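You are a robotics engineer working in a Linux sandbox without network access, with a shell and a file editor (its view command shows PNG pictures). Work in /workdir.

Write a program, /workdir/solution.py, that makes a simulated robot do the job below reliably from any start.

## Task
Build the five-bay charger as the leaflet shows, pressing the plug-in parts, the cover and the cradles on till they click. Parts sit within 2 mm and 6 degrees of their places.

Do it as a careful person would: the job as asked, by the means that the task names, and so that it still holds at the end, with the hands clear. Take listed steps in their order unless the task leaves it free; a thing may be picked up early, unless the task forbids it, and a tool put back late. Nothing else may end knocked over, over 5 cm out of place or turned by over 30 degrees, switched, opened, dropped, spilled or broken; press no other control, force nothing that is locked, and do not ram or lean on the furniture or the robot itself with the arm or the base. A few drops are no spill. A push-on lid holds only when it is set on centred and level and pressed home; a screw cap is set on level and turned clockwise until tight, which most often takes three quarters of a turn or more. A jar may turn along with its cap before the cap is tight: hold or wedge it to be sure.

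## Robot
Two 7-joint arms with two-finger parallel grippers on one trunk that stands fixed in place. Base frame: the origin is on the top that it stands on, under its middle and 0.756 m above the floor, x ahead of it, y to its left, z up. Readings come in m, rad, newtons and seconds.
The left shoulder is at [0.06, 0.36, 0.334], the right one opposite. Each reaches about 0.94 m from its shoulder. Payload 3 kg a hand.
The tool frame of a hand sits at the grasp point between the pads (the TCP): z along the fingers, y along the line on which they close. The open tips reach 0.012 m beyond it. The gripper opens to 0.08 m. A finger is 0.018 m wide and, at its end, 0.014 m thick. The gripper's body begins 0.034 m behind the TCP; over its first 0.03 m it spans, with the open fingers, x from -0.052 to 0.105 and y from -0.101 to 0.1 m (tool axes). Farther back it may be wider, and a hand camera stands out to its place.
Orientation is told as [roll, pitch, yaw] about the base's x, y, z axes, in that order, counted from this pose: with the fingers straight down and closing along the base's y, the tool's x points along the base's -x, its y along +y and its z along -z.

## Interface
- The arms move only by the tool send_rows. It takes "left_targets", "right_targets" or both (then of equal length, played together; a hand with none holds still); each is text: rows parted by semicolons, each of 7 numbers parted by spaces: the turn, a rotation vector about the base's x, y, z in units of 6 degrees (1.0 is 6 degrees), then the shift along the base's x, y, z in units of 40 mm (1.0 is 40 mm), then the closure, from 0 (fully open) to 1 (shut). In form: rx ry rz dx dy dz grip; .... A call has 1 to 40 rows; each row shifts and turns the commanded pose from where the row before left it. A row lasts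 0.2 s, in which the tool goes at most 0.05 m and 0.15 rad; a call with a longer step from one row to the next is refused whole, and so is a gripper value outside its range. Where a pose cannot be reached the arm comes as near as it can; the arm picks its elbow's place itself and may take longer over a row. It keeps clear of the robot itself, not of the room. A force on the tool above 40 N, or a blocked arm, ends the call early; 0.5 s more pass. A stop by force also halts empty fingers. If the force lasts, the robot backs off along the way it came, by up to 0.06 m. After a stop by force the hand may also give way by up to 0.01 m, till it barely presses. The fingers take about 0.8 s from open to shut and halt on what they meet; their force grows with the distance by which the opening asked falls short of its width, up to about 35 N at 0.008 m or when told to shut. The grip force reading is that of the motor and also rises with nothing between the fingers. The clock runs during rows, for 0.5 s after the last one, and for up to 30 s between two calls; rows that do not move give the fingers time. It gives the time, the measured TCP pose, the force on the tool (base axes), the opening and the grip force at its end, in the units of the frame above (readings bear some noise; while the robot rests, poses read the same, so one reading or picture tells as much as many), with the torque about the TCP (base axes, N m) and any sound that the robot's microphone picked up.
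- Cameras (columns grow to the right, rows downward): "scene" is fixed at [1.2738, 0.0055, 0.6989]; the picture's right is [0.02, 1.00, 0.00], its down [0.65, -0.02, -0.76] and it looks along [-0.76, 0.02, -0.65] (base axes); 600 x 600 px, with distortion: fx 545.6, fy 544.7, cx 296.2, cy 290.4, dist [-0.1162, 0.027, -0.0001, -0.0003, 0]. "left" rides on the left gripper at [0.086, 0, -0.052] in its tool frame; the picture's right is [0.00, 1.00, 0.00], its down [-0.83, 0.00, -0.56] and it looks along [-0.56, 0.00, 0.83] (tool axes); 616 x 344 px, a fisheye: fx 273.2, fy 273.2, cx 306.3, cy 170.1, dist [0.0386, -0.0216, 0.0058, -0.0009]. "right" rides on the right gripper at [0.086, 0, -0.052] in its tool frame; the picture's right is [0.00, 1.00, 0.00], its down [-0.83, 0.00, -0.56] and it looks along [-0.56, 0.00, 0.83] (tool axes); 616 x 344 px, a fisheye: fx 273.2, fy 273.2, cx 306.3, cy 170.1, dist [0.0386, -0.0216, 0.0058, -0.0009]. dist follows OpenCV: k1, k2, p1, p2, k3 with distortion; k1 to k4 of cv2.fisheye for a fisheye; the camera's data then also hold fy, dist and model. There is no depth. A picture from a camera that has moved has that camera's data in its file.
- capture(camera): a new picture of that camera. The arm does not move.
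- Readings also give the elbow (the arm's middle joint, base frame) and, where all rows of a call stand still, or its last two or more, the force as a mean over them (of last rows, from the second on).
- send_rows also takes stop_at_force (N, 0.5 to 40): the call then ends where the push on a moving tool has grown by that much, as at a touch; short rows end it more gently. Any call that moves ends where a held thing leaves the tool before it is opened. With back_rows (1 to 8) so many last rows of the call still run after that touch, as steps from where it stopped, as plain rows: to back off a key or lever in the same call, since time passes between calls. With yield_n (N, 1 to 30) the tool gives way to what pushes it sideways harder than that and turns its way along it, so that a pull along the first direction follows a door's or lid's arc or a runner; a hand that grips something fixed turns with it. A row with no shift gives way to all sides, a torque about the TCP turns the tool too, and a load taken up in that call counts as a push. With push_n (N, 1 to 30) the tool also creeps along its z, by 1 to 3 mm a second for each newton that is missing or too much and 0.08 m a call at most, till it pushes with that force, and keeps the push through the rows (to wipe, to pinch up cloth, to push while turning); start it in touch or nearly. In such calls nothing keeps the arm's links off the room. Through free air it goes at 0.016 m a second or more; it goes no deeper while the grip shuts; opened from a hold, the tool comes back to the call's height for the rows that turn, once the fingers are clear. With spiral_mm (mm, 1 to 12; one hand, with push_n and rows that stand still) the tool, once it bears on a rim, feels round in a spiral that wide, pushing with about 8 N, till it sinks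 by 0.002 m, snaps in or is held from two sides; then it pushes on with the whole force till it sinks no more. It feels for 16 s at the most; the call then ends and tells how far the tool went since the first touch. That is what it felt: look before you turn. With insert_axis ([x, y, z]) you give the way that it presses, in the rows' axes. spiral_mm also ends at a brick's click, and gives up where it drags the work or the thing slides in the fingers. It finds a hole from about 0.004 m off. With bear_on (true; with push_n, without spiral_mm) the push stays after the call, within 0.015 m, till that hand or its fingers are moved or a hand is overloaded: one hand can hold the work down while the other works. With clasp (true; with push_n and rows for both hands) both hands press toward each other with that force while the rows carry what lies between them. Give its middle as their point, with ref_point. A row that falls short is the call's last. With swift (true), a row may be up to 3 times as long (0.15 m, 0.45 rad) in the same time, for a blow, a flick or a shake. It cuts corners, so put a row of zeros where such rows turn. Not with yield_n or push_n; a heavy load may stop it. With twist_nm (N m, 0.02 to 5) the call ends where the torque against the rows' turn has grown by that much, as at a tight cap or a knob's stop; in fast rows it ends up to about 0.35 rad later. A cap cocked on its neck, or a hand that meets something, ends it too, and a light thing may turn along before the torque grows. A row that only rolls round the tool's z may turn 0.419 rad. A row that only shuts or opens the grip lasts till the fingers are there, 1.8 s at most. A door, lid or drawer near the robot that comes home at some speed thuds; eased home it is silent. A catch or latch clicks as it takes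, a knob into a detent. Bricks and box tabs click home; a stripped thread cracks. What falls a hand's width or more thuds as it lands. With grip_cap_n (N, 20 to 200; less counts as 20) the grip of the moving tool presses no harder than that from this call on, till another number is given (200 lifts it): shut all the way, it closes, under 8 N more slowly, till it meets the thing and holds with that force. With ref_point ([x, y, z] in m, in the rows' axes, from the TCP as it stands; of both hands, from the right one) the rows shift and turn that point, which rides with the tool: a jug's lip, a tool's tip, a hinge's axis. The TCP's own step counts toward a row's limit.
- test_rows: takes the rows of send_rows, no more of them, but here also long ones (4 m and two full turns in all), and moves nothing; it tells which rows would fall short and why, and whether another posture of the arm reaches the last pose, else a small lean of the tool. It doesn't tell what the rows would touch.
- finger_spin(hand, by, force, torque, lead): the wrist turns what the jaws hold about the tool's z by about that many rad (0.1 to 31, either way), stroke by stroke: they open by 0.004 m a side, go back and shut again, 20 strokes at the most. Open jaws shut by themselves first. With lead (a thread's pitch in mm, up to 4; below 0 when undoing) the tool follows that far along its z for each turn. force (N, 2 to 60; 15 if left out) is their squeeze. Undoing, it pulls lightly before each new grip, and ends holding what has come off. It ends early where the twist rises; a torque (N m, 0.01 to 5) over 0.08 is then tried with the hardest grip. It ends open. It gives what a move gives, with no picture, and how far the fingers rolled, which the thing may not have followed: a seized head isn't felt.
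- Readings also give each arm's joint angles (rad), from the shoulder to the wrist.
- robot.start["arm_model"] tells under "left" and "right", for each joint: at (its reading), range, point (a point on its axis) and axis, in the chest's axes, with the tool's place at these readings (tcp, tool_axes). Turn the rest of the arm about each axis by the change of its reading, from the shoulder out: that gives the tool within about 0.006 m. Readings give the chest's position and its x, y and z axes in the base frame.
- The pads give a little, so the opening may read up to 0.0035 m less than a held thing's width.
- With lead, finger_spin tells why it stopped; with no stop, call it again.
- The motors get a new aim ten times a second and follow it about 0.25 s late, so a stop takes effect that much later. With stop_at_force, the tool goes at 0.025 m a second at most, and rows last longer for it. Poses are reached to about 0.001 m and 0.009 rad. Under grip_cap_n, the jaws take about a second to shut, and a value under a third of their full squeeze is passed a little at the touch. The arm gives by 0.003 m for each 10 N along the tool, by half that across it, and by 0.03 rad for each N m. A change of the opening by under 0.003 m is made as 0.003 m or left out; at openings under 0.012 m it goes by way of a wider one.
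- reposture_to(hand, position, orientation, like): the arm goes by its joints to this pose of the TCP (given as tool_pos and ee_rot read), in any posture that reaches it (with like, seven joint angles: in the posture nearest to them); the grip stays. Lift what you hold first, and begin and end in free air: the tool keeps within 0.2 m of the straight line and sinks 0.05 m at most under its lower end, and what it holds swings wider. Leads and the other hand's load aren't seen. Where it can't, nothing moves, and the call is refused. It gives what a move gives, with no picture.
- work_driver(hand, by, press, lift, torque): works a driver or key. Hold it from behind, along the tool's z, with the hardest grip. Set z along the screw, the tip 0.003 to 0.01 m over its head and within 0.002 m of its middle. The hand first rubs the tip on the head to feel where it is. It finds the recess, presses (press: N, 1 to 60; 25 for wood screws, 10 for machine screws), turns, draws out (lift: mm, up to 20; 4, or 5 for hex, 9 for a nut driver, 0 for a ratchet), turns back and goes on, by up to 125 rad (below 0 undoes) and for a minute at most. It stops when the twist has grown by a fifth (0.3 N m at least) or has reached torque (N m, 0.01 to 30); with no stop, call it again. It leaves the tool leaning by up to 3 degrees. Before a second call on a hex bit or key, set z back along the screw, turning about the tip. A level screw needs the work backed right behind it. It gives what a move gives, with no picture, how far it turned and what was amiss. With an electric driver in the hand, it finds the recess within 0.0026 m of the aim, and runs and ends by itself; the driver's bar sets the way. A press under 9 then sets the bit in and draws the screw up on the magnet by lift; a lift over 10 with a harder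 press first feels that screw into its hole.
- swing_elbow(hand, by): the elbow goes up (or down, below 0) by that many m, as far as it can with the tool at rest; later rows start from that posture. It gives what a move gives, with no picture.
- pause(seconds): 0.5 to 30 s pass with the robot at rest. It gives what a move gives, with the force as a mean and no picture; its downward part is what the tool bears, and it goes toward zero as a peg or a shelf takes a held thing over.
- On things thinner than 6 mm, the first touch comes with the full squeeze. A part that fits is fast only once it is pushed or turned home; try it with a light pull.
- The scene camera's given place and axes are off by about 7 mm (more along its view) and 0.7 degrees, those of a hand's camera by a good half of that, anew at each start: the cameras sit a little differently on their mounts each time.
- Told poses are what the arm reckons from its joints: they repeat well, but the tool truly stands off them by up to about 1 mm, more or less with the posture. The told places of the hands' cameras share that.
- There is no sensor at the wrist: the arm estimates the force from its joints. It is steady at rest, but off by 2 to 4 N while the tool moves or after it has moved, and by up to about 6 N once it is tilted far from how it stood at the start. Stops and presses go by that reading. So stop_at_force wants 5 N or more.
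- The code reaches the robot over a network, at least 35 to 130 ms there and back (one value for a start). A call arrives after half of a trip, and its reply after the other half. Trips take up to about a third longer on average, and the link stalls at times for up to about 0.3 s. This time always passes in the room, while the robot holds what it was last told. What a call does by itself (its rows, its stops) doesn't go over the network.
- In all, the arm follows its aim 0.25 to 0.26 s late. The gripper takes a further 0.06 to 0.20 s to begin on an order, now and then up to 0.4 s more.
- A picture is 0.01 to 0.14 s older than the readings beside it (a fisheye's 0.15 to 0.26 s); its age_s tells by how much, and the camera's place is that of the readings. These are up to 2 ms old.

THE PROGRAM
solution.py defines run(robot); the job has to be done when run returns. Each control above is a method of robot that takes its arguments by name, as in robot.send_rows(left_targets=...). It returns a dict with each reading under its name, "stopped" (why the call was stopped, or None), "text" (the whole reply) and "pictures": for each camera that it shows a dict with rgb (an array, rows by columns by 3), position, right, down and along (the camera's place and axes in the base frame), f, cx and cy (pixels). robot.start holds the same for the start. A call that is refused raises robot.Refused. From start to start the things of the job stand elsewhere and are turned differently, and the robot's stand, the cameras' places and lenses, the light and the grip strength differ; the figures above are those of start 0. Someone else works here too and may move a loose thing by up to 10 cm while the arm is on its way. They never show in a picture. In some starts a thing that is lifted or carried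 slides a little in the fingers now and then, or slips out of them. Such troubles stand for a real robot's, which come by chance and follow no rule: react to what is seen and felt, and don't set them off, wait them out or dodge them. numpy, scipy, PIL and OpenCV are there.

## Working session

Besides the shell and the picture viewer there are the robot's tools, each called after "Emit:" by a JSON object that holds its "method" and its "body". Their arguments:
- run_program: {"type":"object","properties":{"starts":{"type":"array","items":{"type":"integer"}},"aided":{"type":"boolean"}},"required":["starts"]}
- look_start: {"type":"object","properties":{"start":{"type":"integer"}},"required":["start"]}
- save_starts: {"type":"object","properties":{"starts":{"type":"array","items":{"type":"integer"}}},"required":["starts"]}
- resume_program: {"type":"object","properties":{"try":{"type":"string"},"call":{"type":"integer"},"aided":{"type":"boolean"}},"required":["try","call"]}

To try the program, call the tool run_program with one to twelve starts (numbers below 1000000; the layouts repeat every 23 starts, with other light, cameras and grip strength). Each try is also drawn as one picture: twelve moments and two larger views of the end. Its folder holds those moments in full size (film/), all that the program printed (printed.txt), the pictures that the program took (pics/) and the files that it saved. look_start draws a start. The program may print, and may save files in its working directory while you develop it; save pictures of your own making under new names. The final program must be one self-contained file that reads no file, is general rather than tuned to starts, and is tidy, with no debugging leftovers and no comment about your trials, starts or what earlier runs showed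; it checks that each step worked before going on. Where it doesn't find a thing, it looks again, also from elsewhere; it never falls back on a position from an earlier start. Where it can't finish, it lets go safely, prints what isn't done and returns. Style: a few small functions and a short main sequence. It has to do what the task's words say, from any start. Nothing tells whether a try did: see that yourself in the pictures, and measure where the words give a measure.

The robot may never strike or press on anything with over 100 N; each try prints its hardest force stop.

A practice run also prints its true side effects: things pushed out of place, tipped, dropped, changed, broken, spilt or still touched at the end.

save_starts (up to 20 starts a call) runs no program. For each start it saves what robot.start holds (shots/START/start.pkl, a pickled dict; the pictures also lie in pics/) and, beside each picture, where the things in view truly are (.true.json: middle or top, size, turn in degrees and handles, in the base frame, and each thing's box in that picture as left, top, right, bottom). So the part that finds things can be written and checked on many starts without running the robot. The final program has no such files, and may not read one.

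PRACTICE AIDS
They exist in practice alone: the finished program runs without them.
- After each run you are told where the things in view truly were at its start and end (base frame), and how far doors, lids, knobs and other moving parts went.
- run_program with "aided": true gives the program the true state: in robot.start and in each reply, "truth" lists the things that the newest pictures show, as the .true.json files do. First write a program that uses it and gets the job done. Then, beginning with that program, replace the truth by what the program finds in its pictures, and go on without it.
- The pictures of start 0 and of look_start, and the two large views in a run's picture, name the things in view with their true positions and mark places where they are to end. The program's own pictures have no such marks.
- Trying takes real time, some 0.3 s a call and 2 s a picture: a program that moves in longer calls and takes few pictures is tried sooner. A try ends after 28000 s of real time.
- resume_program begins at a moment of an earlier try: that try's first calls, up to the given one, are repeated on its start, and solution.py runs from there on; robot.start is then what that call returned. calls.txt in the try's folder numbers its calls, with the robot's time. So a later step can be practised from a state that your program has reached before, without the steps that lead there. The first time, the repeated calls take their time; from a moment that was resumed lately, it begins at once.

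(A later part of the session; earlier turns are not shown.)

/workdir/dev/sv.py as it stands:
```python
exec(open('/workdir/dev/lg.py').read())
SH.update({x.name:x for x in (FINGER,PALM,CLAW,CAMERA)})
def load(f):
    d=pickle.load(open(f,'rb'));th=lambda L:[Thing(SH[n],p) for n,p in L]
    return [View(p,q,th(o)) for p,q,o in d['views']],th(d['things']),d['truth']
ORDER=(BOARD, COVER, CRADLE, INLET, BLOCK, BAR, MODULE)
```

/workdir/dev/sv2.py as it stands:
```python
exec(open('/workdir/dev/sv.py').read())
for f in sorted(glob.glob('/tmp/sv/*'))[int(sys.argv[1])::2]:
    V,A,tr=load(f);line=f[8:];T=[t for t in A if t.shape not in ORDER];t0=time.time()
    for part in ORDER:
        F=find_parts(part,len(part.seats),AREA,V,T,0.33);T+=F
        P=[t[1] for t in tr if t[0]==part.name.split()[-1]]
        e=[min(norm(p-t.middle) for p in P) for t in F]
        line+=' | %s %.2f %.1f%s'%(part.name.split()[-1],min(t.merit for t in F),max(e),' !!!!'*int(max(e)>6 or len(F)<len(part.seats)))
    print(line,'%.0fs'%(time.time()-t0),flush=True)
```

```bash
cd /workdir && cat src/55* src/60*
```

```text
def tint(colours, name):
    """How surely, from 0 to 1, each colour is the named one."""
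    red, green, blue = np.moveaxis(np.log(np.maximum(colours, 0) + 8), -1, 0)
    bright = colours.mean(-1)
    neutral = np.minimum(3 - 10 * abs(blue - red + 0.05), 2 - 5 * abs(2 * green - red - blue - 0.04))
    tests = {"orange": (10 * (red - green) - 1.5, 10 * (green - blue) - 1),
             "blue": (10 * (blue + 0.6 * red - 1.6 * green) - 0.7, 10 * (blue - red) - 2),
             "green": (10 * (green - red) - 0.5, 10 * (green - blue)),
             "black": (neutral, (105 - bright) / 60),
             "grey": (neutral, (bright - 35) / 30)}
    return np.clip(np.minimum(*tests[name]), 0, 1)


def in_base(points):
    return (abs(points) < BASE.high - 4)[..., :2].all(-1)


def cues(part, cells, views, things):
    """Maps of where such a part may lie: of its colour or, if grey, of stray corners and light patches in the base."""
    total, count, height = 0, 0.3, np.ptp(part.boxes[0, 2]) / 2 + 10 * (part.radius > 100) - 1
    hollow = in_base(cells)
    for view in views:
        shown = view.sees(cells.reshape(-1, 3), things).reshape(cells.shape[:2]).astype(np.float32)
        shown = cv2.erode(shown, np.ones((3, 3))) * (200 / norm(cells - view.eye, axis=-1)) ** 2
        colours = sample(view.image, view.project(cells + Z * height))
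        maps = [tint(colours, part.colour)]
        if part.colour == "grey":
            bright = np.log(np.maximum(colours, 0).mean(2) + 20)
            down, right = np.gradient(bright)
            doubled = (shown > 0) * (right + 1j * down) ** 2 / (right ** 2 + down ** 2 + 0.002)
            doubled *= cv2.dilate(maps[0], np.ones((7, 7)))
            maps = [gaussian_filter(abs(doubled), 3) - 0.8 * abs(gaussian_filter(doubled, 3)),
                    maps[0] * hollow * np.clip(8 * (bright - np.median(np.r_[bright[hollow], 4]) - 0.2), 0, 2.5)]
        total, count = total + shown * maps, count + shown
    return gaussian_filter(total / count, part.radius / 6, axes=(1, 2))


def floor_under(points, things):
    """The height of whatever lies level under each point."""
    heights = np.full(points.shape[:-1], TABLE.high[2])
    for thing in things:
        local = apply(inv(thing.pose), points)
        for (xs, ys, zs) in thing.shape.boxes if thing.pose[2, 2] > 0.99 and thing.shape.high[2] < 30 else ():
            over = (local[..., 0] > xs[0]) & (local[..., 0] < xs[1]) & (local[..., 1] > ys[0]) & (local[..., 1] < ys[1])
            heights[over] = np.maximum(heights[over], zs[1] + thing.pose[2, 3])
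    return heights


def lying(part, up, heading):
    """The pose, about its middle, of a part that lies with the given direction up."""
    return pose(turn=Z * heading) @ pose(turn=Rotation.align_vectors([Z], [up])[0].as_matrix()) @ pose(-part.middle)


def share(colour, points, views, things):
    """How much of what the views show at the points is of that colour."""
    colours = [sample(view.image, view.project(points)[None])[0, view.sees(points, things)] for view in views]
    return tint(np.concatenate(colours), colour).sum() / (sum(map(len, colours)) + 1)


def merit(thing, views, things):
    """How well the views bear a part out, in its edges and its colour."""
    part, things = thing.shape, [other for other in things if other is not thing]
    inside = apply(thing.pose, part.points + 0.2 * part.faces.sum(1))[::3]
    leeway = 0.6 if part is MODULE else 0.4  # its shiny sides mirror other colours
    score = agreement(thing, views, things) * min(1, leeway + share(part.colour, inside, views, things))
    if part is COVER:
        score *= min(1, 0.7 + share("green", apply(thing.pose, STRIPE), views, things))
    return score


def oddness(thing, views, things):
    """A discount on a part's merit for leaning, lying upside down, floating, sinking in or leaving the pictures."""
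    lean = np.arccos(min(1, (abs(thing.shape.ups) @ abs(thing.pose[2, :3])).max()))
    others = [other for other in things if other is not thing] + [Thing(TABLE)]
    gap = gaps(apply(thing.pose, np.r_[thing.shape.hull, thing.shape.core]), others, 8).min()
    adrift = np.clip(abs(gap) - max(1.5, thing.shape.radius / 32), 0, 3)
    unseen = 1 - np.any([view.sees(apply(thing.pose, thing.shape.hull), []) for view in views], 0).mean()
    return min(lean, 0.08) + 0.05 * (thing.pose[2, 2] < -0.5) + 0.1 * adrift + 0.7 * unseen


def surest(things):
    return max(things, key=lambda thing: thing.merit)


def refine(part, frame, views, things, leaning):
    """The part as fitted to the views from a pose that is nearly right."""
    thing, prior = Thing(part, frame), spread(100 / part.radius, 3) if leaning else spread((0.5, 0.5, 10), (5, 5, 0.2))
    middle, _ = fit([(view, thing) for view in views], frame @ pose(part.middle), prior, things, (4, 3, 3, 2.5, 2.5))
    thing.pose = middle @ pose(-part.middle)
    thing.merit = merit(thing, views, things) - oddness(thing, views, things)
    return thing


def settle(part, frame, views, things, leaning):
    """Refine a rough pose, by ever finer trials and then by a fit."""
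    free = (leaning, leaning, 1)
    turns = np.array(list(itertools.product(*[range(-n, n + 1) for n in free]))) * min(5, 200 / part.radius) * DEG
    shifts = np.array(list(itertools.product(range(-3, 4), range(-3, 4), range(-2 * leaning, 2 * leaning + 1))))
    for scale in (1, 0.5):
        frames = np.array([nudged(frame @ pose(part.middle), np.r_[turn * scale, 0, 0, 0]) for turn in turns])
        step = 0.04 * part.radius * scale
        frame = likeliest(part, frames @ pose(-part.middle), shifts * step, views, 0.6 * step)[0]
    return refine(part, frame, views, things, leaning)


def rocked(part, frame, views):
    """The likeliest pose near a level one, for a long part that may rest on something with a side or an end."""
    turns = np.array(list(itertools.product(range(-48, 49, 8), range(-9, 10, 3), (-2, 0, 2)))) * DEG
    frames = np.array([frame @ pose(part.middle, turn * (0, 1, 1)) @ pose(turn=turn * X) for turn in turns])
    shifts = np.array(list(itertools.product((-5, 0, 5), range(-12, 13, 4), range(-20, 13, 4)))) @ frame[:3, :3].T
    return likeliest(part, frames @ pose(-part.middle), shifts, views, 2.5)[0]


def recognise(part, spot, views, things, leaning):
    """The part that best explains the views, lying near the spot either flat or leaning."""
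    rim = spot + grid(*[np.linspace(-0.7, 0.7, 3) * part.radius] * 2, 5).reshape(-1, 3)
    worth = {view: view.sees(rim, things).mean() * unit(view.eye - spot)[2] / norm(view.eye - spot) for view in views}
    views = sorted(views, key=worth.get, reverse=True)[:4]
    things = [t for t in things if norm(t.middle - spot) < t.shape.radius + part.radius + 60]
    headings = np.arange(0, 360, 12 if part.radius < 35 else 6) * DEG
    leans = [np.array([np.cos(way), np.sin(way), 0]) * lean * DEG
             for lean in (17, 34) for way in np.arange(0, 360, 1020 / lean) * DEG] if leaning else [Z * 0]
    frames = np.array([pose(spot, lean) @ lying(part, up, heading)
                       for lean in leans for up in part.ups[:1 if leaning else None] for heading in headings
                       if heading < 3.14 or abs(up[2]) < 1 or len(part.twins) == 1])
    span = np.arange(-2 * int(part.radius), 2 * int(part.radius) + 1)
    floor, reach = floor_under(spot + grid(span, span), things), 12 if part is BAR else 7
    shifts = np.tile(grid(*[np.arange(-reach, reach + 1) * 0.08 * part.radius] * 2).reshape(-1, 3), (len(frames), 1, 1))
    for frame, moves in zip(frames, shifts):
        hull = apply(frame, part.hull)
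        column, row = np.moveaxis((0.85 * (hull - spot) + moves[:, None] - span[0] + 0.5).astype(int)[..., :2], -1, 0)
        moves[:, 2] = (floor[row, column] - hull[:, 2]).max(1)
    rough = likeliest(part, frames, shifts, views, 0.05 * part.radius, 6)
    if not leaning and all(frame[2, 2] < 0.99 for frame in rough):
        upright = frames[:, 2, 2] > 0.99
        rough += likeliest(part, frames[upright], shifts[upright], views, 0.05 * part.radius)
    if part in (BOARD, COVER):  # they look much the same one bay further on
        rough = rough[:2] + [rocked(part, frame, views) for frame in rough[:2]]
        rough, leaning = [frame @ pose(X * bay) for frame in rough for bay in BAYS], True
    options = sorted((settle(part, frame, views, things, leaning) for frame in rough), key=lambda thing: -thing.merit)
    if len(part.twins) == 1:
        options += [settle(part, thing.pose @ pose(turn=Z * np.pi), views, things, leaning)
                    for thing in options if thing.merit > options[0].merit - 0.2]
    return surest(options)


def find_parts(part, count, area, views, things, least, guesses=()):
    """Up to count such parts in the area or near the guesses, the surest first, down to the least merit.

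    What lies apart from the known things is preferred, since their shadows and edges can pass for a part.
    """
    cells = grid(*(np.arange(low, high + 1, 2) for low, high in area))
    cells[..., 2] = 1 + grey_opening(floor_under(cells, [t for t in things if t.shape.colour != part.colour]), 8)
    maps, options = cues(part, cells, views, things), []
    clutter = [thing for thing in things if thing.shape is not TRAY]
    apart = 25 + gaps(cells + 4 * Z, clutter, 25)
    for cue, _ in itertools.product(maps, range(count + 10)):
        peak = np.unravel_index((cue * apart).argmax(), cue.shape)
        if cue[peak] < 0.03 or sum(thing.merit > 0.65 for thing in options) >= count:
            continue
        known = things + [thing for thing in options if thing.merit > 0.55]
        best = recognise(part, cells[peak], views, known, False)
        if best.merit < 0.65 and cue[peak] > 0.3:
            best = surest([best, recognise(part, cells[peak], views, known, True)])
        elif 0.5 < best.merit < 0.65 and in_base(best.middle):
            best = surest([best, recognise(part, best.middle, views, known, True)])
        cue[norm(cells - cells[peak], axis=-1) < 0.7 * part.radius] = 0
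        if best.merit > 0.55:
            maps[:, gaps(cells * (1, 1, 0) + Z * best.middle, [Thing(part.solid, best.pose)], 7) < 6] = 0
        options.append(best)
    options += [settle(part, guess.pose, views, things, True) for guess in guesses]
    for thing in options:
        thing.merit = merit(thing, views, things) - oddness(thing, views, things)
    found = []
    for thing in sorted(options, key=lambda thing: -thing.merit):
        if thing.merit > least and gaps(thing.middle[None], [Thing(part.solid, t.pose) for t in found], 9)[0] > 2:
            found.append(thing)
    found.sort(key=lambda t: -t.merit - 0.02 * max(0, gaps(apply(t.pose, part.hull), clutter, 5).min()))
    return found[:count]


# ---------------------------------------------------------------- moving and looking about the bench

DOWN = pose(turn=Y * np.pi)
HALF_TURNS = np.array([pose(), pose(turn=Z * np.pi)])


class Bench:
    """The arms and what they know of their surroundings, all kept in the kit's frame."""

    def __init__(self, robot):
        self.robot, self.arms = robot, [Arm(robot, "left"), Arm(robot, "right")]
        self.kit, self.landmarks = np.eye(4), [Thing(shape) for shape in LANDMARKS]
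        self.workers, self.room, self.loose, self.built = [], [], [], []
        self.home = None  # where the kit belongs, if it has been drawn nearer

    @property
    def drawn(self):
        """How far the tray has been drawn back along its length."""
        return 0 if self.home is None else (inv(self.kit) @ self.home)[0, 3]

    @property
    def area(self):
        """The tray and the table round it."""
        return np.array([(-470, 440 + self.drawn), (-170, 325)])

    def reach_to(self, point):
        """The distance of a point from the nearer shoulder."""
        return min(norm(apply(self.kit, point) - arm.pivots[0]) for arm in self.workers)

    def things(self, but=None):
        return [thing for thing in self.landmarks + self.built + self.loose if thing is not but]

    def host(self, part):
        return next(thing for thing in self.things() if thing.shape is part.host)

    def free_seats(self, part):
        return [seat for seat in part.seats
                if not any(thing.shape is part and norm((thing.pose - seat)[:, 3]) < 20 for thing in self.built)]

    def missing(self, part, least=-1):
        """How many such parts are neither built in nor found with more than the least merit."""
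        return len(self.free_seats(part)) - sum(thing.shape is part and thing.merit > least for thing in self.loose)

    def tool(self, arm):
        return inv(self.kit) @ arm.tool

    def clearance(self, arm, joints, riders, things):
        """For each posture, the least gap between the things and what rides on the tool, or the arm and anything."""
        things, body = things + self.room, apply(inv(self.kit), arm.body(joints))
        return np.minimum(room_for(riders, inv(self.kit) @ arm.tools(joints), things, 15),
                          (gaps(body, {*things, *self.things()}, 90) - BALLS[:, 4]).min(1))

    def postures(self, arm, tools):
        """Postures for tool poses, with the elbow swung aside where it would come near the room, and their strains."""
        joints, strains, left = np.zeros((len(tools), 7)), np.full(len(tools), np.inf), np.arange(len(tools))
        for swivel in (0, -0.5, 0.5):
            if len(left):
                trial, strain = arm.solve(self.kit @ tools[left], swivel=swivel)
                room = self.clearance(arm, trial, WRIST, [])
                strain += np.where(room > 4, 0.08 * (15 - room) ** 2, np.inf)
                better = (strain < strains[left]) | (swivel == 0)
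                joints[left[better]], strains[left[better]], left = trial[better], strain[better], left[room < 13]
        return joints, strains

    def route(self, arm, joints):
        """Postures that lead to the given one, lifted or swerving as far as it takes to keep clear of everything."""
        ends, riders = np.array([arm.joints, joints]), WRIST + fingers(arm.opening) + arm.load
        things = self.things() + [thing for other in self.arms if other is not arm
                                  for thing in placed(self.tool(other), WRIST + fingers(other.opening))]
        margin, options = self.clearance(arm, ends, riders, things).min() - 1, []
        lifted = [[arm.lifted(end, lift) for end in ends] for lift in (40, 90, 160, 260)]
        detours = [np.mean(lifted[2], 0) + np.eye(7)[0] * swerve for swerve in (0.25, -0.25)] + [arm.parked]
        plain = [[]] + lifted + [[lifted[2][0], detour, lifted[2][1]] for detour in detours]
        detours += [arm.lifted(ends.mean(0), lift) for lift in (150, 300)]
        winding = [[up, detour, down] for (up, _), (_, down), detour in itertools.product(lifted, lifted, detours)]
        for n, way in enumerate(plain + winding):
            if options and n == len(plain):
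                break
            path = np.concatenate([np.linspace(a, b, int(abs(b - a) @ (30, 30, 20, 20, 10, 10, 8)) + 2)
                                   for a, b in zip([arm.joints] + way, way + [joints])])
            room = self.clearance(arm, path, riders, things)
            if room.min() > max(margin, 1):
                return way + [joints]
            if room.min() > min(margin, 1):
                options.append((((15 - room) ** 3).sum(), way))
        if not options:
            raise Trouble(f"there is no clear way for the {arm.side} arm")
        return min(options, key=lambda option: option[0])[1] + [joints]

    def travel(self, arm, joints):
        """Take an arm to a posture, with the other one parked."""
        if abs(arm.joints - joints).max() < 0.1 and joints is arm.parked:
            return
        for other in self.arms:
            if other is not arm and joints is not arm.parked:
                self.travel(other, other.parked)
        for posture in self.route(arm, joints):
            arm.swing(posture)

    def approach(self, arm, tool, above):
        """Take the tool to a pose above another, in a posture from which it can go on down."""
        self.travel(arm, arm.solve((self.kit @ above)[None], self.postures(arm, tool[None])[0][0])[0][0])

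    def snap(self, arm):
        """A picture from an arm's camera, placed where the arm reckons it to be."""
        picture = self.robot.capture(camera=arm.side)["pictures"][arm.side]
        hand = placed(inv(arm.mount), fingers(arm.opening, FINGER) + WRIST[:1])
        return View(picture, self.tool(arm) @ arm.mount, hand)

    def vantage(self, target, height, arms, tilts=(0, 0.4, 0.8), extras=(0, 25, 60)):
        """An arm, and three postures from which its camera sees the target from about that high."""
        spots = np.array([(-0.6, -0.5, 1), (-0.25, 0, 1), (-0.6, 0.5, 1)])
        choices = list(itertools.product(np.arange(12) * 30 * DEG, tilts, extras))
        tools = np.array([pose(target, Z * heading) @ DOWN @ pose(turn=Y * tilt)
                          @ pose(-MOUNT[:3, 3] - spot * (height + more))
                          for heading, tilt, more in choices for spot in spots])
        options = []
        for arm in arms:
            joints, strain = arm.solve(self.kit @ tools)
            for (_, tilt, more), trio, strains in zip(choices, joints.reshape(-1, 3, 7), strain.reshape(-1, 3)):
                way = 0.3 * abs(np.diff(np.r_[[arm.joints], trio], axis=0)).max(1).sum()
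                options.append((strains.max() + abs(tilt) + more / 30 + way + 3 * self.arms.index(arm), arm, trio))
        for cost, arm, trio in sorted(options, key=lambda option: option[0]):
            if cost < np.inf and self.clearance(arm, trio, WRIST + fingers(80), self.things()).min() > 14:
                return arm, trio
        raise Trouble("no camera can be brought to look there")

    def look(self, arm):
        """A picture placed by the landmarks in it, which also tells where the kit stands now."""
        view = self.snap(arm)
        anchor(view, self.landmarks, spread(0.12, 0.5), self.things() + placed(self.tool(arm), arm.load))
        here = pose(view.eye)
        self.kit = levelled(arm.tool @ arm.mount @ inv(view.pose) @ here) @ inv(here)
        return view

    def views(self, target, height):
        """Three pictures of a target from about that high, or from farther off if no arm gets so near."""
        try:
            arm, trio = self.vantage(target, height, self.workers)
        except Trouble:
            arm, trio = self.vantage(target, height, self.workers, (-0.7, 0.8, 1), range(30, 271, 60))
        views = []
        for joints in trio:
            self.travel(arm, joints)
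            arm.grip(80)
            views.append(self.look(arm))
        return views


def find_bench(bench):
    """Park the arms, and find the kit and what stands about it."""
    for arm in bench.arms:
        arm.move(raised(arm.tool, 420 - arm.tool[2, 3]), 40)
        arm.swing(arm.parked)
    for camera in ("scene", "right", "left", "scene"):
        picture = bench.robot.capture(camera=camera)["pictures"][camera]
        score, kit = find_kit(View(picture, told_pose(picture)))
        home = pose() if bench.home is None else inv(bench.kit) @ bench.home
        sure, leaflet = find_leaflet(View(picture, inv(kit @ home) @ told_pose(picture)))
        if score > 0.35 and sure > 0.45:
            bench.kit = levelled(kit)
            bench.room = placed(home, [leaflet, Thing(OUT_OF_BOUNDS)]) + [Thing(TABLE), Thing(STAND, inv(bench.kit))]
            return
    raise Trouble("the kit is nowhere to be seen")


def calibrate(bench):
    """Measure the camera's mount on each arm that reaches the base, the nearer arm first."""
    bench.workers = []
    for arm in sorted(bench.arms, key=lambda arm: norm(arm.pivots[0] - bench.kit[:3, 3])):
        try:
            views, tools, arm.mount = [], [], MOUNT
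            for target, height in (((0, 40, 0), 230), ((0, -10, 0), 130)):
                for joints in bench.vantage(target, height, [arm])[1]:
                    bench.travel(arm, joints)
                    arm.grip(80)
                    views.append(bench.snap(arm))
                    tools.append(arm.tool)
        except Trouble:
            continue
        trials = [find_mount(views, tools, bench.kit)]
        while trials[-1][2] > 1 and len(trials) < 4:
            trials.append(find_mount(views, tools, trials[-1][1]))
        mount, kit, misfit = min(trials, key=lambda trial: trial[2])
        note("cal", arm.side, misfit, offset(MOUNT, mount), offset(bench.kit, kit))
        if misfit < 2:
            arm.mount, bench.kit = mount, bench.kit if bench.workers else kit
            bench.workers.append(arm)
    if not bench.workers:
        raise Trouble("neither hand's camera finds the base")


def survey(bench, height, mirages=()):
    """Find the parts that are not built in yet, passing over the mirages; first the kit, unless it is where it was."""
    if not bench.workers or agreement(bench.landmarks[1], bench.views((150, 0, 0), 200), bench.things()) < 0.3:
        find_bench(bench)
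        calibrate(bench)
    views, spots = [], [(0, 40, 0), (-240, 130, 0), (-240, -30, 0), (240, -30, 0), (240, 130, 0)]
    for spot in spots + [(260 + bench.drawn, 70, 0)] * int(bench.drawn > 50):
        with contextlib.suppress(Trouble):
            views += bench.views(spot, height)
    bench.loose = []
    for part in (BOARD, COVER, CRADLE, INLET, BLOCK, BAR, MODULE):
        known = bench.things() + bench.room[:1] + [thing for thing in mirages if thing.shape is part.solid]
        bench.loose += find_parts(part, bench.missing(part), bench.area, views, known, 0.33)
    note("survey", *[(t.shape.name, t.middle.round(), round(t.merit, 2)) for t in bench.loose])


def inspect(bench, part, spot, span, height):
    """Look about a spot, and replace what is known of such parts there by what is seen. Returns those."""
    views = bench.views(spot, height)
    guesses = [thing for thing in bench.loose if thing.shape is part and abs(thing.middle - spot)[:2].max() <= span]
    bench.loose = [thing for thing in bench.loose if thing not in guesses]
    area = np.clip(spot[:2, None] + (-span, span), bench.area[:, :1], bench.area[:, 1:])
    found = find_parts(part, max(bench.missing(part), 1), area, views, bench.things() + bench.room[:1], 0.4, guesses)
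    bench.loose += found
    note("inspect", part.name, spot, span, *[(t.middle.round(1), round(t.merit, 2)) for t in found])
    return found
```

```bash
cd /workdir && cat src/70*
```

```text
# ---------------------------------------------------------------- planning grasps

SHIFTS = np.array([(x, 0, z) for x in (-12, -9, -6.5, -4.5, -3, -1.5, 0, 1.5, 3, 4.5, 6.5, 9, 12)
                   for z in range(-16, -1)])  # of the tool from the middle of a handle
TAKING, LEAVING = 8, 4  # how much wider than a part the fingers stand
Move = collections.namedtuple("Move", "arm shove grasp width spare goal")


@functools.cache
def grasps_of(part):
    """Tool poses on a part, by turn and shift, the width gripped for each turn, and how poor each hold is."""
    pad = np.array([(x, 0, z) for x in np.arange(-7.75, 8, 0.5) for z in np.arange(-5.25, 12, 0.5)])
    grasps, widths, touch, costs = [], [], [], []
    for (limits,), axes in part.handles:
        for axis, angle, flip in itertools.product(axes, range(0, 360, 10), (0, np.pi)):
            turn = pose(np.mean(limits, 1), np.c_[np.cross(axis, np.roll(axis, 1)), axis, np.roll(axis, 1)]) \
                @ pose(turn=Y * angle * DEG) @ pose(turn=Z * flip)
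            grasps.append(turn @ [pose(shift) for shift in SHIFTS])
            widths.append(np.ptp(limits, axis=1) @ axis)
            touch.append((distance(np.array([limits]), apply(turn, pad + SHIFTS[:, None])) < 0).mean(1))
            clear = room_for(fingers(widths[-1] + 6), grasps[-1], [Thing(part)], 2) > 1.4
            costs.append(np.where(clear, 0.04 * abs(SHIFTS[:, 0]), np.inf))
    return np.array(grasps), np.array(widths), 2 * np.sqrt(np.max(touch) / np.maximum(touch, 1e-9)) + costs


def cramp(part, frame, things, spare, shunned=()):
    """For each grasp of a part in this pose, the cost of its tilt and of its nearness to things."""
    grasps, widths, poor = grasps_of(part)
    costs, tools = np.full(poor.shape, np.inf, np.float32), frame @ grasps
    for width in set(widths[widths + spare <= 80]):
        chosen = (widths[:, None] == width) & (tools[..., 2, 2] < -0.55) & (poor < 1.5 * poor.min(1, keepdims=True) + 6)
        swept = [finger for wider in (*np.arange(-2, spare, 28), spare) for finger in fingers(width + wider)]
        room = np.min([room_for(swept, tools[chosen], things, 2.5), room_for(WRIST, tools[chosen], things, 5.5) - 3,
                       room_for(WRIST, tools[chosen], shunned, 10.5) - 8], 0)
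        costs[chosen] = np.where(room > 0.5, 0.6 * (2.5 - room) ** 2 + 2 * (1 + tools[chosen, 2, 2]), np.inf)
    return costs


def effort(bench, tools, wanted):
    """For each arm and wanted tool pose, the strain on the arm; infinite if out of reach or near the room's things."""
    costs = np.full((len(bench.workers), *wanted.shape), np.inf, np.float32)
    for n, arm in enumerate(bench.workers):
        costs[n, wanted] = bench.postures(arm, tools[wanted])[1] + n
    return costs


def free_spots(bench, thing):
    """A few places on the tray, well apart, with room to set the thing down."""
    cells = grid(np.arange(-300, 301, 20), np.arange(-40, 181, 20)).reshape(-1, 3)
    room = gaps(cells + 4 * Z, [other for other in bench.things(thing) if other.shape is not TRAY], 70)
    score = room - 0.1 * abs(norm(apply(bench.kit, cells) - bench.workers[0].pivots[0], axis=1) - 600)
    spots = []
    while len(spots) < 3 and room[score.argmax()] > thing.shape.radius + 15:
        spots.append(cells[score.argmax()])
        score[norm(cells - spots[-1], axis=1) < 130] -= 100
    return spots


def others_loose(bench, thing):
    return [Thing(other.shape.solid, other.pose) for other in bench.loose if other is not thing]


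def stations(bench, thing, seats):
    """The seats, the free nests and the poses to rest a thing in on the tray, and the toll of each hold at each."""
    part, loose, spots = thing.shape, others_loose(bench, thing), free_spots(bench, thing)
    frames = seats + [pose((x, y, 8)) @ twin for x, y in NESTS for twin in part.twins
                      if part.host is BOARD and gaps(np.array([(x, y, 10)]), loose, 15)[0] > 14]
    cramps = [cramp(part, frame, bench.things(thing) + bench.room, LEAVING if n < len(seats) else TAKING, loose)
              for n, frame in enumerate(frames)]
    on_tray = slice(len(frames), None)
    for up in part.rests if spots else ():
        rests = [lying(part, up, heading * DEG) for heading in range(0, 360, 30)]
        rests = [pose(spot - Z * apply(rest, part.hull)[:, 2].min()) @ rest for spot in spots for rest in rests]
        frames += rests
        cramps += [cramp(part, rests[0], [Thing(TRAY)], TAKING)] * len(rests)
    frames, cramps = np.array(frames), np.array(cramps)
    tools, wanted = frames[:, None] @ grasps_of(part)[0][:, len(SHIFTS) // 2], cramps.min(2) < np.inf
    things, free = loose + [other for other in bench.things(thing) if other.shape is not TRAY], wanted[on_tray]
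    free[free] = room_for(WRIST + fingers(40), tools[on_tray][free], things, 9) > 8
    return frames, cramps[:, None] + effort(bench, tools, wanted).swapaxes(0, 1)[..., None]


def landings(toll):
    """A station's tolls, for a part that is put down there a step askew one way, true, and askew the other way."""
    turns = np.arange(toll.shape[1]).reshape(-1, 36, 2)
    return np.array([toll[:, np.roll(turns, step, 1).ravel()] + abs(step) for step in (-1, 0, 1)])


def ways_on(part, tolls, seat_count):
    """The cost of finishing, for each station and hold that the part may be put down with."""
    costs = tolls.copy()
    for cost in costs[seat_count:]:
        cost[:] = landings(cost).min(0)
    to_go = np.float32([0] * seat_count + [np.inf] * (len(tolls) - seat_count))
    for _ in range(5):
        onward = functools.reduce(np.minimum, map(np.add, costs, to_go)) + np.float32(grasps_of(part)[2] + 2)
        to_go = np.minimum(to_go, [(toll + onward).min() for toll in tolls])
    costs += to_go[:, None, None, None]
    return costs


def shoves(thing):
    """The thing's pose, then those that closing jaws can twist or slide it into; each with the jaws' spare width."""
    part, middle = thing.shape, thing.pose @ pose(thing.shape.middle)
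    steps = [np.r_[Z * twist / part.radius, 0, 0, 0] for twist in (0, 4, -4, 8, -8, 12, -12)]
    steps += [np.r_[0, 0, 0, axis * by] for axis in thing.pose[:3, :3].T if abs(axis[2]) < 0.05 for by in (25, -25)]
    for step in steps:
        start = nudged(middle, step) @ pose(-part.middle)
        sizes = abs(apply(inv(start) @ thing.pose, part.hull) - part.middle).max(0)
        yield start, round(TAKING + 2 * (sizes - part.high + part.middle).max())


def plan(bench, thing, seats, setbacks):
    """The first move of the easiest way into one of the seats, setting the part down to grip it anew where need be.

    A part may be set down one step askew, from where it settles flat. One that the jaws have shoved is
    only put down on the side that it lay on. After setbacks, chance helps to choose among similar ways.
    Returns None if there is no way.
    """
    part, (grasps, widths, poor) = thing.shape, grasps_of(thing.shape)
    frames, tolls = stations(bench, thing, seats)
    chance, vary, options = np.random.default_rng(setbacks), min(0.7 * setbacks, 3), []
    tolls += vary * chance.random((*tolls.shape[:3], 1), np.float32)
    onward = ways_on(part, tolls, len(seats))
    for start, spare in shoves(thing):
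        aside = norm(np.cross(part.middle - apply(inv(start), thing.middle), grasps[:, :1, :3, 1]), axis=2) > 1
        totals = onward.min(0) + poor + min(spare - TAKING, 6) + np.where(aside, np.inf, 0) \
            + cramp(part, start, bench.things(thing) + bench.room, spare, others_loose(bench, thing))
        totals += effort(bench, start @ grasps, totals.min(0) < np.inf)
        totals += 2 * vary * chance.random((*totals.shape[:2], 1))
        hold = np.unravel_index(totals.argmin(), totals.shape)
        options.append((totals[hold], start, spare, *hold, onward[(..., *hold)].argmin()))
        if options[0][0] < 20:
            break
        onward[:len(seats)] = onward[frames[:, 2, :3] @ thing.pose[2, :3] < 0.9] = np.inf
    cost, start, spare, arm, turn, shift, station = min(options, key=lambda option: option[0])
    if cost == np.inf:
        return None
    goal, step = frames[station], landings(tolls[station])[:, arm, turn, shift].argmin()
    if station >= len(seats) and step != 1:
        foot = pose((*apply(goal, part.middle)[:2], apply(goal, part.hull)[:, 2].min() + 3))
        axis = (goal @ grasps[turn - turn % 2, shift])[:3, 1]
        goal = raised(foot @ pose(turn=axis * (1 - step) * 10 * DEG) @ inv(foot) @ goal, 1)
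    note("plan", cost + 2, bench.workers[arm].side, widths[turn], SHIFTS[shift], "twist", spare - TAKING, "tilt", [round(np.arccos(-(f @ grasps[turn, shift])[2, 2] * 0.99999) / DEG) for f in (thing.pose, frames[station], goal)], goal[:3, 3], goal[2, :3])
    return Move(bench.workers[arm], inv(thing.pose) @ start, grasps[turn, shift], widths[turn], spare, goal)


def best_stroke(rake, things, spot, shoulder):
    """How much nearer a rake can draw what lies at a spot, and the stroke. It keeps by the tray and off the things."""
    ways = np.array([pose(turn=Z * turn * DEG)[:3, 0] for turn in range(0, 360, 10)])[:, None]
    lengths = np.arange(0, 260, 4)[:, None]
    strokes, ends = ways * lengths, spot + ways * np.maximum(lengths - 15, 0)
    room = room_for(rake, np.array([pose(stroke) for stroke in strokes.reshape(-1, 3)]), things, 1)
    free = np.cumprod((room.reshape(len(ways), -1) > 0.5) & (abs(ends - TRAY.middle)[..., 1] < 180), 1)
    gains = free * (norm(spot - shoulder) - norm(ends - shoulder, axis=2))
    return gains.max(), strokes.reshape(-1, 3)[gains.argmax()]


def plan_stroke(bench, cover, thing):
    """A move that holds the cover by one end and dips the other over a thing, and the stroke that draws that in."""
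    things, width = [other for other in bench.things(thing) if other is not cover] + bench.room, 2 * COVER.high[1]
    foot = np.r_[thing.middle[:2], floor_under(thing.middle[None], [Thing(TRAY)]) + 1]
    hand, options = WRIST + fingers(width + TAKING), []
    for arm, end, tilt, flip in itertools.product(bench.workers, HALF_TURNS, range(10, 60, 10), HALF_TURNS):
        shoulder, grasp = apply(inv(bench.kit), arm.pivots[0]), end @ pose((-108, 0, 9), -Y * tilt * DEG) @ DOWN @ flip
        heading = np.arctan2(*(foot - shoulder)[1::-1])
        dipped = pose(foot, Z * heading) @ pose(X * 20, Y * 18 * DEG) @ pose((-120, 0, 4)) @ end
        tools = np.array([cover.pose, dipped]) @ grasp
        cost = bench.postures(arm, tools)[1].sum()
        if cost < np.inf and room_for(hand, tools[:1], things, 2)[0] > 1:
            gain, stroke = best_stroke(placed(dipped, [Thing(COVER)] + placed(grasp, hand)), things, foot, shoulder)
            if gain > 3 and bench.postures(arm, pose(stroke) @ tools[1:])[1][0] < np.inf:
                options.append((cost - gain / 20, Move(arm, pose(), grasp, width, TAKING, dipped), stroke))
    note("stroke", *[(round(o[0], 1), o[1].arm.side, o[1].grasp[:3, 2], o[2]) for o in sorted(options, key=lambda o: o[0])[:3]])
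    if not options:
        raise Trouble(f"the {thing.shape.name} lies out of reach")
    return min(options, key=lambda option: option[0])[1:]
```

```bash
cd /workdir && cat src/80*
```

```text
# ---------------------------------------------------------------- handling a part

def hover(tool, height):
    """The tool drawn up in the plane of its pads."""
    return pose(unit(Z - tool[:3, 1] * tool[2, 1]) * height) @ tool


def locate(bench, part, near, setbacks):
    """A loose part of this kind, measured from close by: the nearest to a spot, or after setbacks another."""
    mirages = []
    for search in range(4):
        lost = bench.missing(part) > 0
        if lost and search < 2:
            with contextlib.suppress(Trouble):
                inspect(bench, part, near, 130, 200)
        if lost and bench.missing(part, 0.58) > 0 or search > 1 or (search, setbacks % 4) == (0, 3):
            survey(bench, 210 - 20 * search, mirages)
        known = sorted((t for t in bench.loose if t.shape is part), key=lambda t: norm(t.middle - near))
        if known:
            guess = known[(search == 0) * (setbacks // 2) % len(known)]
            near = guess.middle
            with contextlib.suppress(Trouble):
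                if found := inspect(bench, part, near, 16, part.overlook + 8 * (setbacks % 3)):
                    return found[0]
            mirages.append(Thing(part.solid, guess.pose))
    raise Trouble(f"no loose {part.name} is to be seen")


def take_hold(bench, thing, move):
    """Close the fingers on a thing. Returns its pose in the tool's frame."""
    part, arm, others, tool = thing.shape, move.arm, bench.things(thing), thing.pose @ move.shove @ move.grasp
    arm.width = move.width
    arm.grip(move.width + move.spare)
    bench.approach(arm, tool, hover(tool, 25))
    view = bench.look(arm)
    seen, _ = fit([(view, thing)], thing.pose, spread(0.5, 0.5), others)
    note("last look", o6(thing.pose, seen), merit(Thing(part, seen), [view], others), thing.merit, len(view.edges(thing, others)))
    if len(view.edges(thing, others)) > 20 and merit(Thing(part, seen), [view], others) < 0.25:
        raise Trouble(f"the {part.name} no longer lies where it was")
    if not arm.move(bench.kit @ seen @ move.shove @ move.grasp, 4, stop_at_force=8):
        raise Trouble(f"the fingers met something beside the {part.name}")
    arm.grip(0)
    miss = offset(inv(move.grasp), inv(bench.tool(arm)) @ seen @ move.shove)
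    note("gripped", arm.width, arm.opening, miss[3:], arm.force)
    if not -4 < arm.opening - move.width < min(1 + move.spare - TAKING, 8):
        raise Trouble(f"the fingers missed the {part.name}")
    return nudged(inv(move.grasp), miss * (0, 1, 0, 1, 0, 1))


def pick(bench, thing, move):
    move.arm.load, move.arm.source = [Thing(thing.shape, take_hold(bench, thing, move))], thing.pose @ move.shove
    bench.loose.remove(thing)
    move.arm.move(raised(move.arm.tool, 30), 6)


def release(bench, arm):
    """Let go and lift the hand clear."""
    bench.loose += placed(bench.tool(arm), arm.load)
    arm.load = []
    arm.grip(max(arm.width, arm.opening) + LEAVING)
    arm.move(hover(arm.tool, 35), 7)


def check_load(bench, arm, view):
    """Measure anew where the part sits in the fingers. It counts as having slid down if that fits clearly better."""
    tool, things = view.pose @ inv(arm.mount), bench.things()
    options = [thing for slide in (0, 2.5, 5, 7.5) for thing in placed(hover(tool, -slide), arm.load)]
    sight = unit(options[0].middle - view.eye)
    prior = spread((0.2, 0.1, 0.2), (1, 0.3, 0.1), np.c_[np.cross(tool[:3, 1], sight), tool[:3, 1], sight])
    for thing in options:
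        thing.pose, _ = fit([(view, thing)], thing.pose, prior, things)
        thing.merit = merit(thing, [view], things) + 0.19 * (thing is options[0])
    note("load", o6(arm.load[0].pose, inv(tool) @ surest(options).pose), merit(surest(options), [view], things), arm.opening, truth_gap(bench, surest(options)), "SLID" * (surest(options) is not options[0]))
    arm.load = placed(inv(tool), [surest(options)])


def on_host(bench, host, view, held=()):
    """Place a view by what a part goes into alone, since that has some play."""
    anchor(view, [host], spread((0.12, 0.12, 0.5), (1, 1, 0.3)), bench.things() + list(held))
    return view


def line_up(bench, arm, goal, host, slacks):
    """Bring the part just over its goal, looking till it is within the next slack. Returns the tool's goal."""
    part, home = arm.load[0].shape, goal @ inv(arm.load[0].pose)
    bench.approach(arm, home, raised(home, part.depth + 15))
    for slack in slacks:
        view = on_host(bench, host, bench.look(arm), placed(bench.tool(arm), arm.load))
        check_load(bench, arm, view)
        miss = offset(view.pose @ inv(arm.mount) @ arm.load[0].pose, raised(goal, part.depth + 3))
        home = arm.tool @ arm.mount @ inv(view.pose) @ goal @ inv(arm.load[0].pose)
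        note("line", miss * np.r_[[1 / DEG] * 3, 1, 1, 1], agreement(host, [view], bench.things() + placed(bench.tool(arm), arm.load)))
        if max(norm(miss[3:5]), abs(miss[2]) * part.radius, abs(miss[5]) / 3) < slack:
            break
        arm.move(raised(home, part.depth + 3), 4, stop_at_force=8)
    return home


def set_down(bench, arm, rest):
    home = line_up(bench, arm, rest, bench.landmarks[1], (1, 1))
    arm.move(raised(arm.tool, (home - arm.tool)[2, 3] + 0.5), 1, stop_at_force=7)
    note("set", o6(home, arm.tool), arm.force)
    release(bench, arm)


def press(arm):
    """Press down till it clicks, aiming against the arm's sideways give so as to keep the push straight."""
    way = 0.25 * unit((arm.pivots[0] - arm.tool[:3, 3]) * (1, 1, 0)) - Z
    for newtons, options in ((20, {}), (30, {}), (30, {}), (30, {"spiral_mm": 1.5}), (30, {})):
        force = arm.push(newtons, way, **options)
        note("push", o6(_HOME[0], arm.tool), force, arm.clicked, way)
        if arm.clicked:
            break
        way += np.clip(0.02 * force, -0.15, 0.15) * (1, 1, 0)


def insert(bench, arm, seat):
    """Lower the part into its seat, feeling round for the way in if it catches, press it home and let go."""
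    part = arm.load[0].shape
    home, arm.clicked = line_up(bench, arm, seat, bench.host(part), (0.5, 0.5, 0.6, 0.8, 1, 1.2)), False
    arm.move(raised(arm.tool, (home - arm.tool)[2, 3] - 1), 0.8, stop_at_force=10)
    note("down", o6(home, arm.tool), arm.force, _HOME.insert(0, home) or "")
    if (arm.tool - home)[2, 3] > 0.6 * part.depth:
        arm.push(12, spiral_mm=3)
        note("spiral", o6(home, arm.tool), arm.force)
    if (arm.tool - home)[2, 3] > part.depth - 1 and not arm.clicked:
        raise Trouble(f"the {part.name} does not go into its seat")
    if part.snaps:
        press(arm)
    else:
        arm.push(10)
        note("push", o6(home, arm.tool), arm.force)
    if arm.clicked:
        arm.load = []
        bench.built.append(Thing(part, seat))
    release(bench, arm)


def sits_right(bench, thing, seat):
    """Measure a part at its seat from close by. Returns whether it is well within what is allowed."""
    part, others, thing.pose = thing.shape, bench.things(thing), seat
    views = [on_host(bench, bench.host(part), view) for view in bench.views(thing.middle, part.overlook)]
    seen = surest(way(part, seat, views, others, True) for way in (refine, settle))
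    thing.pose, miss = seen.pose, offset(seat @ pose(part.middle), seen.pose @ pose(part.middle))
    note("SEATED", part.name, miss * np.r_[[1 / DEG] * 3, 1, 1, 1], seen.merit)
    return seen.merit > 0.35 and norm(miss[:3]) < 4 * DEG and norm(miss[3:]) < 1.8 and abs(miss[1]) * part.radius < 2


def true_up(bench, thing):
    """Check a part that has clicked in. If it leans, grip it where it is and press it straight."""
    seat = thing.pose
    for attempt in range(3):
        try:
            if sits_right(bench, thing, seat):
                return
            if not (move := plan(bench, thing, [seat], attempt)):
                break
            held = take_hold(bench, thing, move)
            upright = pose(thing.pose[:3, 3] * Z + seat[:3, 3] * (1, 1, 0), seat[:3, :3])
            move.arm.move(bench.kit @ upright @ inv(held), 1, stop_at_force=15)
            press(move.arm)
            release(bench, move.arm)
        except Trouble as trouble:
            recover(bench, trouble)
        finally:
            thing.pose = seat
    print(f"A {thing.shape.name} has clicked in, but may not sit straight.")


def straddle(bench, tools, strains, width):
    """Bring the fingers round so much of the base's width, at the tool pose of least strain. Returns the arm."""
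    if not np.isfinite(strains).any():
        raise Trouble("neither hand can get at the base")
    arm, tool = bench.workers[strains.argmin() // len(tools)], tools[strains.argmin() % len(tools)]
    arm.width = width
    arm.grip(width + 12)
    bench.approach(arm, tool, hover(tool, 30))
    bench.look(arm)
    arm.move(bench.kit @ tool, 4, stop_at_force=8)
    return arm


def pinch_back(bench, x):
    """Pinch the block at x towards the base's back wall, rocking it till the two are as near as they should be."""
    tools = pose((x, BASE.high[1] / 2, 27.3)) @ DOWN @ HALF_TURNS
    arm = straddle(bench, tools, effort(bench, tools, np.ones(2, bool)), BASE.high[1])
    arm.grip(arm.width - 8)
    middle, pin = arm.tool, bench.kit @ pose((x, -14, 14))
    for rock in (4 * DEG, -4 * DEG) * 15:
        note("pinch", x, bench.tool(arm)[:3, 3], arm.opening, arm.force)
        if arm.opening < arm.width - 0.7:
            break
        arm.move(pin @ pose(turn=X * rock) @ inv(pin) @ middle, stop_at_force=25)
    release(bench, arm)


def centre_board(bench):
    """Check that pressing has not wedged an end of the board forward, where its block would miss the cradle."""
    board, seat = bench.host(BLOCK), BOARD.seats[0]
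    for _ in range(4):
        try:
            sits_right(bench, board, seat)
            x, y, _ = min(apply(board.pose, [X * BAYS[0], X * BAYS[-1]]), key=lambda end: end[1])
            note("board end", x, y)
            if y > -1.3:
                return
            pinch_back(bench, x)
        except Trouble as trouble:
            recover(bench, trouble)
        finally:
            board.pose = seat
    print("The circuit board may not sit straight.")


def slide_tray(bench, goal):
    """Slide the tray to a pose in the robot's frame by the base, which stands between its stops, and survey anew."""
    tools = np.array([pose((x, 0, 16)) @ DOWN @ flip for x in BAYS[1:-1] for flip in HALF_TURNS])
    for _ in range(3):
        try:
            free = room_for(WRIST + fingers(70), tools, bench.things(), 2) > 1
            strains = effort(bench, tools, free) + effort(bench, inv(bench.kit) @ goal @ tools, free)
            arm = straddle(bench, tools, strains, 2 * BASE.high[1])
            arm.grip(0)
            held, shift = bench.tool(arm), (goal - bench.kit)[:3, 3] * (1, 1, 0)
            give = 10 * unit(shift) + 6 * Z * (shift[0] > 0)  # the arm lags under the load, and sinks as it pushes
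            for step, count in ((give, 3), (shift, 40), (-give, 3)):
                if not arm.rows(np.r_[0, 0, 0, step / count], count):
                    break
                note("slid", o6(goal @ held, arm.tool), arm.opening, arm.force)
            bench.kit = levelled(arm.tool @ inv(held))
            release(bench, arm)
        except Trouble as trouble:
            recover(bench, trouble)
        bench.workers = []
        survey(bench, 230)
        note("tray", o6(goal, bench.kit))
        if norm((goal - bench.kit)[:2, 3]) < 20:
            return
    print("The tray could not be slid to its place.")


def draw_tray_near(bench):
    """If the tray's far end is out of reach, draw the tray back along its length as far as there is room."""
    if bench.reach_to((TRAY.high[0], TRAY.middle[1], 0)) > 950:
        frames, bench.home = np.array([pose(-X * by) for by in range(0, 200, 10)]), bench.kit
        free = np.cumprod(room_for([Thing(TRAY, pose(Z * 20))], frames, bench.room, 6) > 5).sum()
        slide_tray(bench, bench.kit @ frames[max(free - 1, 0)])


def put_tray_back(bench):
    if bench.drawn > 20:
        slide_tray(bench, bench.home)


def rake_in(bench, thing):
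    """Draw a part that is too far off to be gripped nearer, with the end of the loose cover. Returns where to."""
    if bench.reach_to(thing.middle) < 880 or thing.shape.radius > 100 or not bench.free_seats(COVER):
        raise Trouble(f"there is no way to grip the {thing.shape.name}")
    cover = locate(bench, COVER, TRAY.middle, 0)
    move, stroke = plan_stroke(bench, cover, thing)
    arm, tool = move.arm, move.goal @ move.grasp
    pick(bench, cover, move)
    bench.approach(arm, tool, raised(tool, 35))
    arm.move(bench.kit @ tool, 4, stop_at_force=8)
    note("dipped", o6(tool, bench.tool(arm)), arm.force, truth_gap(bench, placed(bench.tool(arm), arm.load)[0]))
    arm.move(bench.kit @ pose(stroke) @ tool, 5, stop_at_force=12)
    note("raked", o6(tool, bench.tool(arm)), arm.force)
    bench.loose = [other for other in bench.loose if norm(other.middle - thing.middle) > 10]
    arm.move(raised(arm.tool, 35), 6)
    set_down(bench, arm, arm.source)
    return thing.middle + stroke


def recover(bench, trouble):
    """Put back what is held, and lift the hands clear."""
    note("TROUBLE", trouble)
    print(f"Setback: {trouble}.")
    for arm in bench.workers:
        with contextlib.suppress(Trouble):
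            if arm.load:
                arm.move(raised(arm.tool, 20), 5)
                set_down(bench, arm, arm.source)
        with contextlib.suppress(Trouble):
            if arm.load:
                arm.move(raised(arm.tool, -bench.tool(arm)[2, 3]), 1, stop_at_force=6)
        with contextlib.suppress(Trouble):
            if bench.tool(arm)[2, 3] < 70:
                release(bench, arm)


def build_in(bench, part):
    """Bring one more part of this kind into a seat."""
    seats = [seat @ twin for seat in bench.free_seats(part) for twin in part.twins]
    near, count, setbacks, moves = np.zeros(3), len(bench.built), 0, 0
    while len(bench.built) == count:
        if setbacks > 8 or moves > 16:
            raise Trouble(f"a {part.name} could not be built in")
        move = None
        try:
            thing = locate(bench, part, near, setbacks)
            near = thing.middle
            if not (move := plan(bench, thing, seats, setbacks + moves // 4)):
                near, moves = rake_in(bench, thing), moves + 3
                continue
            pick(bench, thing, move)
            near, moves = move.goal[:3, 3], moves + 1
            if not any(np.allclose(move.goal, seat) for seat in seats):
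                set_down(bench, move.arm, move.goal)
                setbacks = 0
                continue
            insert(bench, move.arm, move.goal)
            if not move.arm.clicked:
                if part.snaps or not sits_right(bench, bench.loose[-1], move.goal):
                    raise Trouble(f"the {part.name} is not home")
                bench.built.append(Thing(bench.loose.pop().shape, move.goal))
        except Trouble as trouble:
            if move and bench.missing(part) > 0:
                near = bench.tool(move.arm)[:3, 3] * (1, 1, 0)
            setbacks += 1
            recover(bench, trouble)
    if part.snaps:
        true_up(bench, bench.built[-1])


def run(robot):
    bench, steps = Bench(robot), (INLET, BAR, BOARD, MODULE, BLOCK, COVER, CRADLE)
    try:
        survey(bench, 230)
        draw_tray_near(bench)
        for part in steps:
            while bench.free_seats(part):
                build_in(bench, part)
            if part is BLOCK:
                centre_board(bench)
                put_tray_back(bench)
        print("The charger is built.")
    except Trouble as trouble:
        left = [f"{len(bench.free_seats(part))} {part.name}" for part in steps if bench.free_seats(part)]
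        print(f"Stopped, as {trouble}. Not built in: {', '.join(left)}.")
        with contextlib.suppress(Trouble):
            put_tray_back(bench)
    for arm in bench.workers:
        with contextlib.suppress(Trouble):
            bench.travel(arm, arm.parked)
```

```bash
cd /workdir && ls /tmp/sv | wc -l; sed -i 's/,AREA,/,np.array([(-470,440),(-170,325)]),/' dev/sv2.py; export OMP_NUM_THREADS=1 OPENBLAS_NUM_THREADS=1; (timeout 2400 python3 dev/sv2.py 0 >/tmp/s0 2>&1 &) ; (timeout 2400 python3 dev/sv2.py 1 >/tmp/s1 2>&1 &) ; sleep 240; cat /tmp/s0 /tmp/s1
```

```text
38
013_start0 | board 0.80 0.6 | cover 0.68 0.8 | cradle 0.60 2.3 | inlet 0.75 1.3 | block 0.58 0.8 | bar 0.61 0.7 | module 0.58 0.9 92s
015_start14 | board 0.79 1.3 | cover 0.67 1.5 | cradle 0.61 2.1 | inlet 0.59 1.5 | block 0.60 1.0 | bar 0.82 1.2 | module 0.56 1.0 48s
015_start2 | board 0.69 1.1 | cover 0.70 1.1 | cradle 0.56 1.5 | inlet 0.83 1.8 | block 0.50 2.2 | bar 0.69 1.3 | module 0.67 1.2 49s
013_start17 | board 0.76 0.5 | cover 0.65 2.1 | cradle 0.51 1.5 | inlet 0.70 1.5 | block 0.59 1.3 | bar 0.60 0.8 | module 0.58 0.6 88s
015_start15 | board 0.82 0.7 | cover 0.68 1.0 | cradle 0.68 1.2 | inlet 0.88 0.5 | block 0.50 1.5 | bar 0.83 0.6 | module 0.73 0.4 41s
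015_start5 | board 0.73 0.9 | cover 0.68 1.2 | cradle 0.43 4.6 | inlet 0.78 0.8 | block 0.57 1.1 | bar 0.69 0.9 | module 0.49 4.7 94s
```

```bash
cd /workdir && sleep 570; cat /tmp/s0 /tmp/s1 | wc -l
```

```text
23
```

```bash
cd /workdir && while pgrep -f sv2.py >/dev/null; do sleep 10; n=$((n+1)); [ $n -gt 55 ] && break; done; cat /tmp/s0 /tmp/s1 | wc -l; grep '!!!!' /tmp/s0 /tmp/s1; tail -n 2 /tmp/s0 /tmp/s1
```

```text
38
/tmp/s1:015_start8 | board 0.72 0.8 | cover 0.70 1.8 | cradle 0.62 1.7 | inlet 0.83 0.7 | block 0.57 1.1 | bar 0.72 1.4 | module 0.61 6.7 !!!! 68s
/tmp/s1:016_start4 | board 0.71 0.5 | cover 0.71 1.7 | cradle 0.63 1.8 !!!! | inlet 0.87 1.3 | block 0.45 4.5 | bar 0.77 1.1 | module 0.70 0.6 70s
/tmp/s1:031_start2308 | board 0.78 0.1 | cover 0.69 1.6 | cradle 0.72 0.4 | inlet 0.84 1.0 | block 0.66 1.4 | bar 0.80 0.5 | module 0.68 6.1 !!!! 29s
==> /tmp/s0 <==
031_start2307 | board 0.83 1.0 | cover 0.69 1.5 | cradle 0.44 1.5 | inlet 0.84 0.6 | block 0.66 1.5 | bar 0.83 1.4 | module 0.57 1.1 53s
031_start2309 | board 0.77 0.8 | cover 0.68 1.4 | cradle 0.52 1.7 | inlet 0.82 1.3 | block 0.60 2.7 | bar 0.72 2.4 | module 0.63 1.7 72s

==> /tmp/s1 <==
031_start2308 | board 0.78 0.1 | cover 0.69 1.6 | cradle 0.72 0.4 | inlet 0.84 1.0 | block 0.66 1.4 | bar 0.80 0.5 | module 0.68 6.1 !!!! 29s
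031_start2314 | board 0.82 1.0 | cover 0.68 1.6 | cradle 0.61 1.3 | inlet 0.61 0.8 | block 0.62 1.8 | bar 0.80 1.0 | module 0.58 1.2 54s
```

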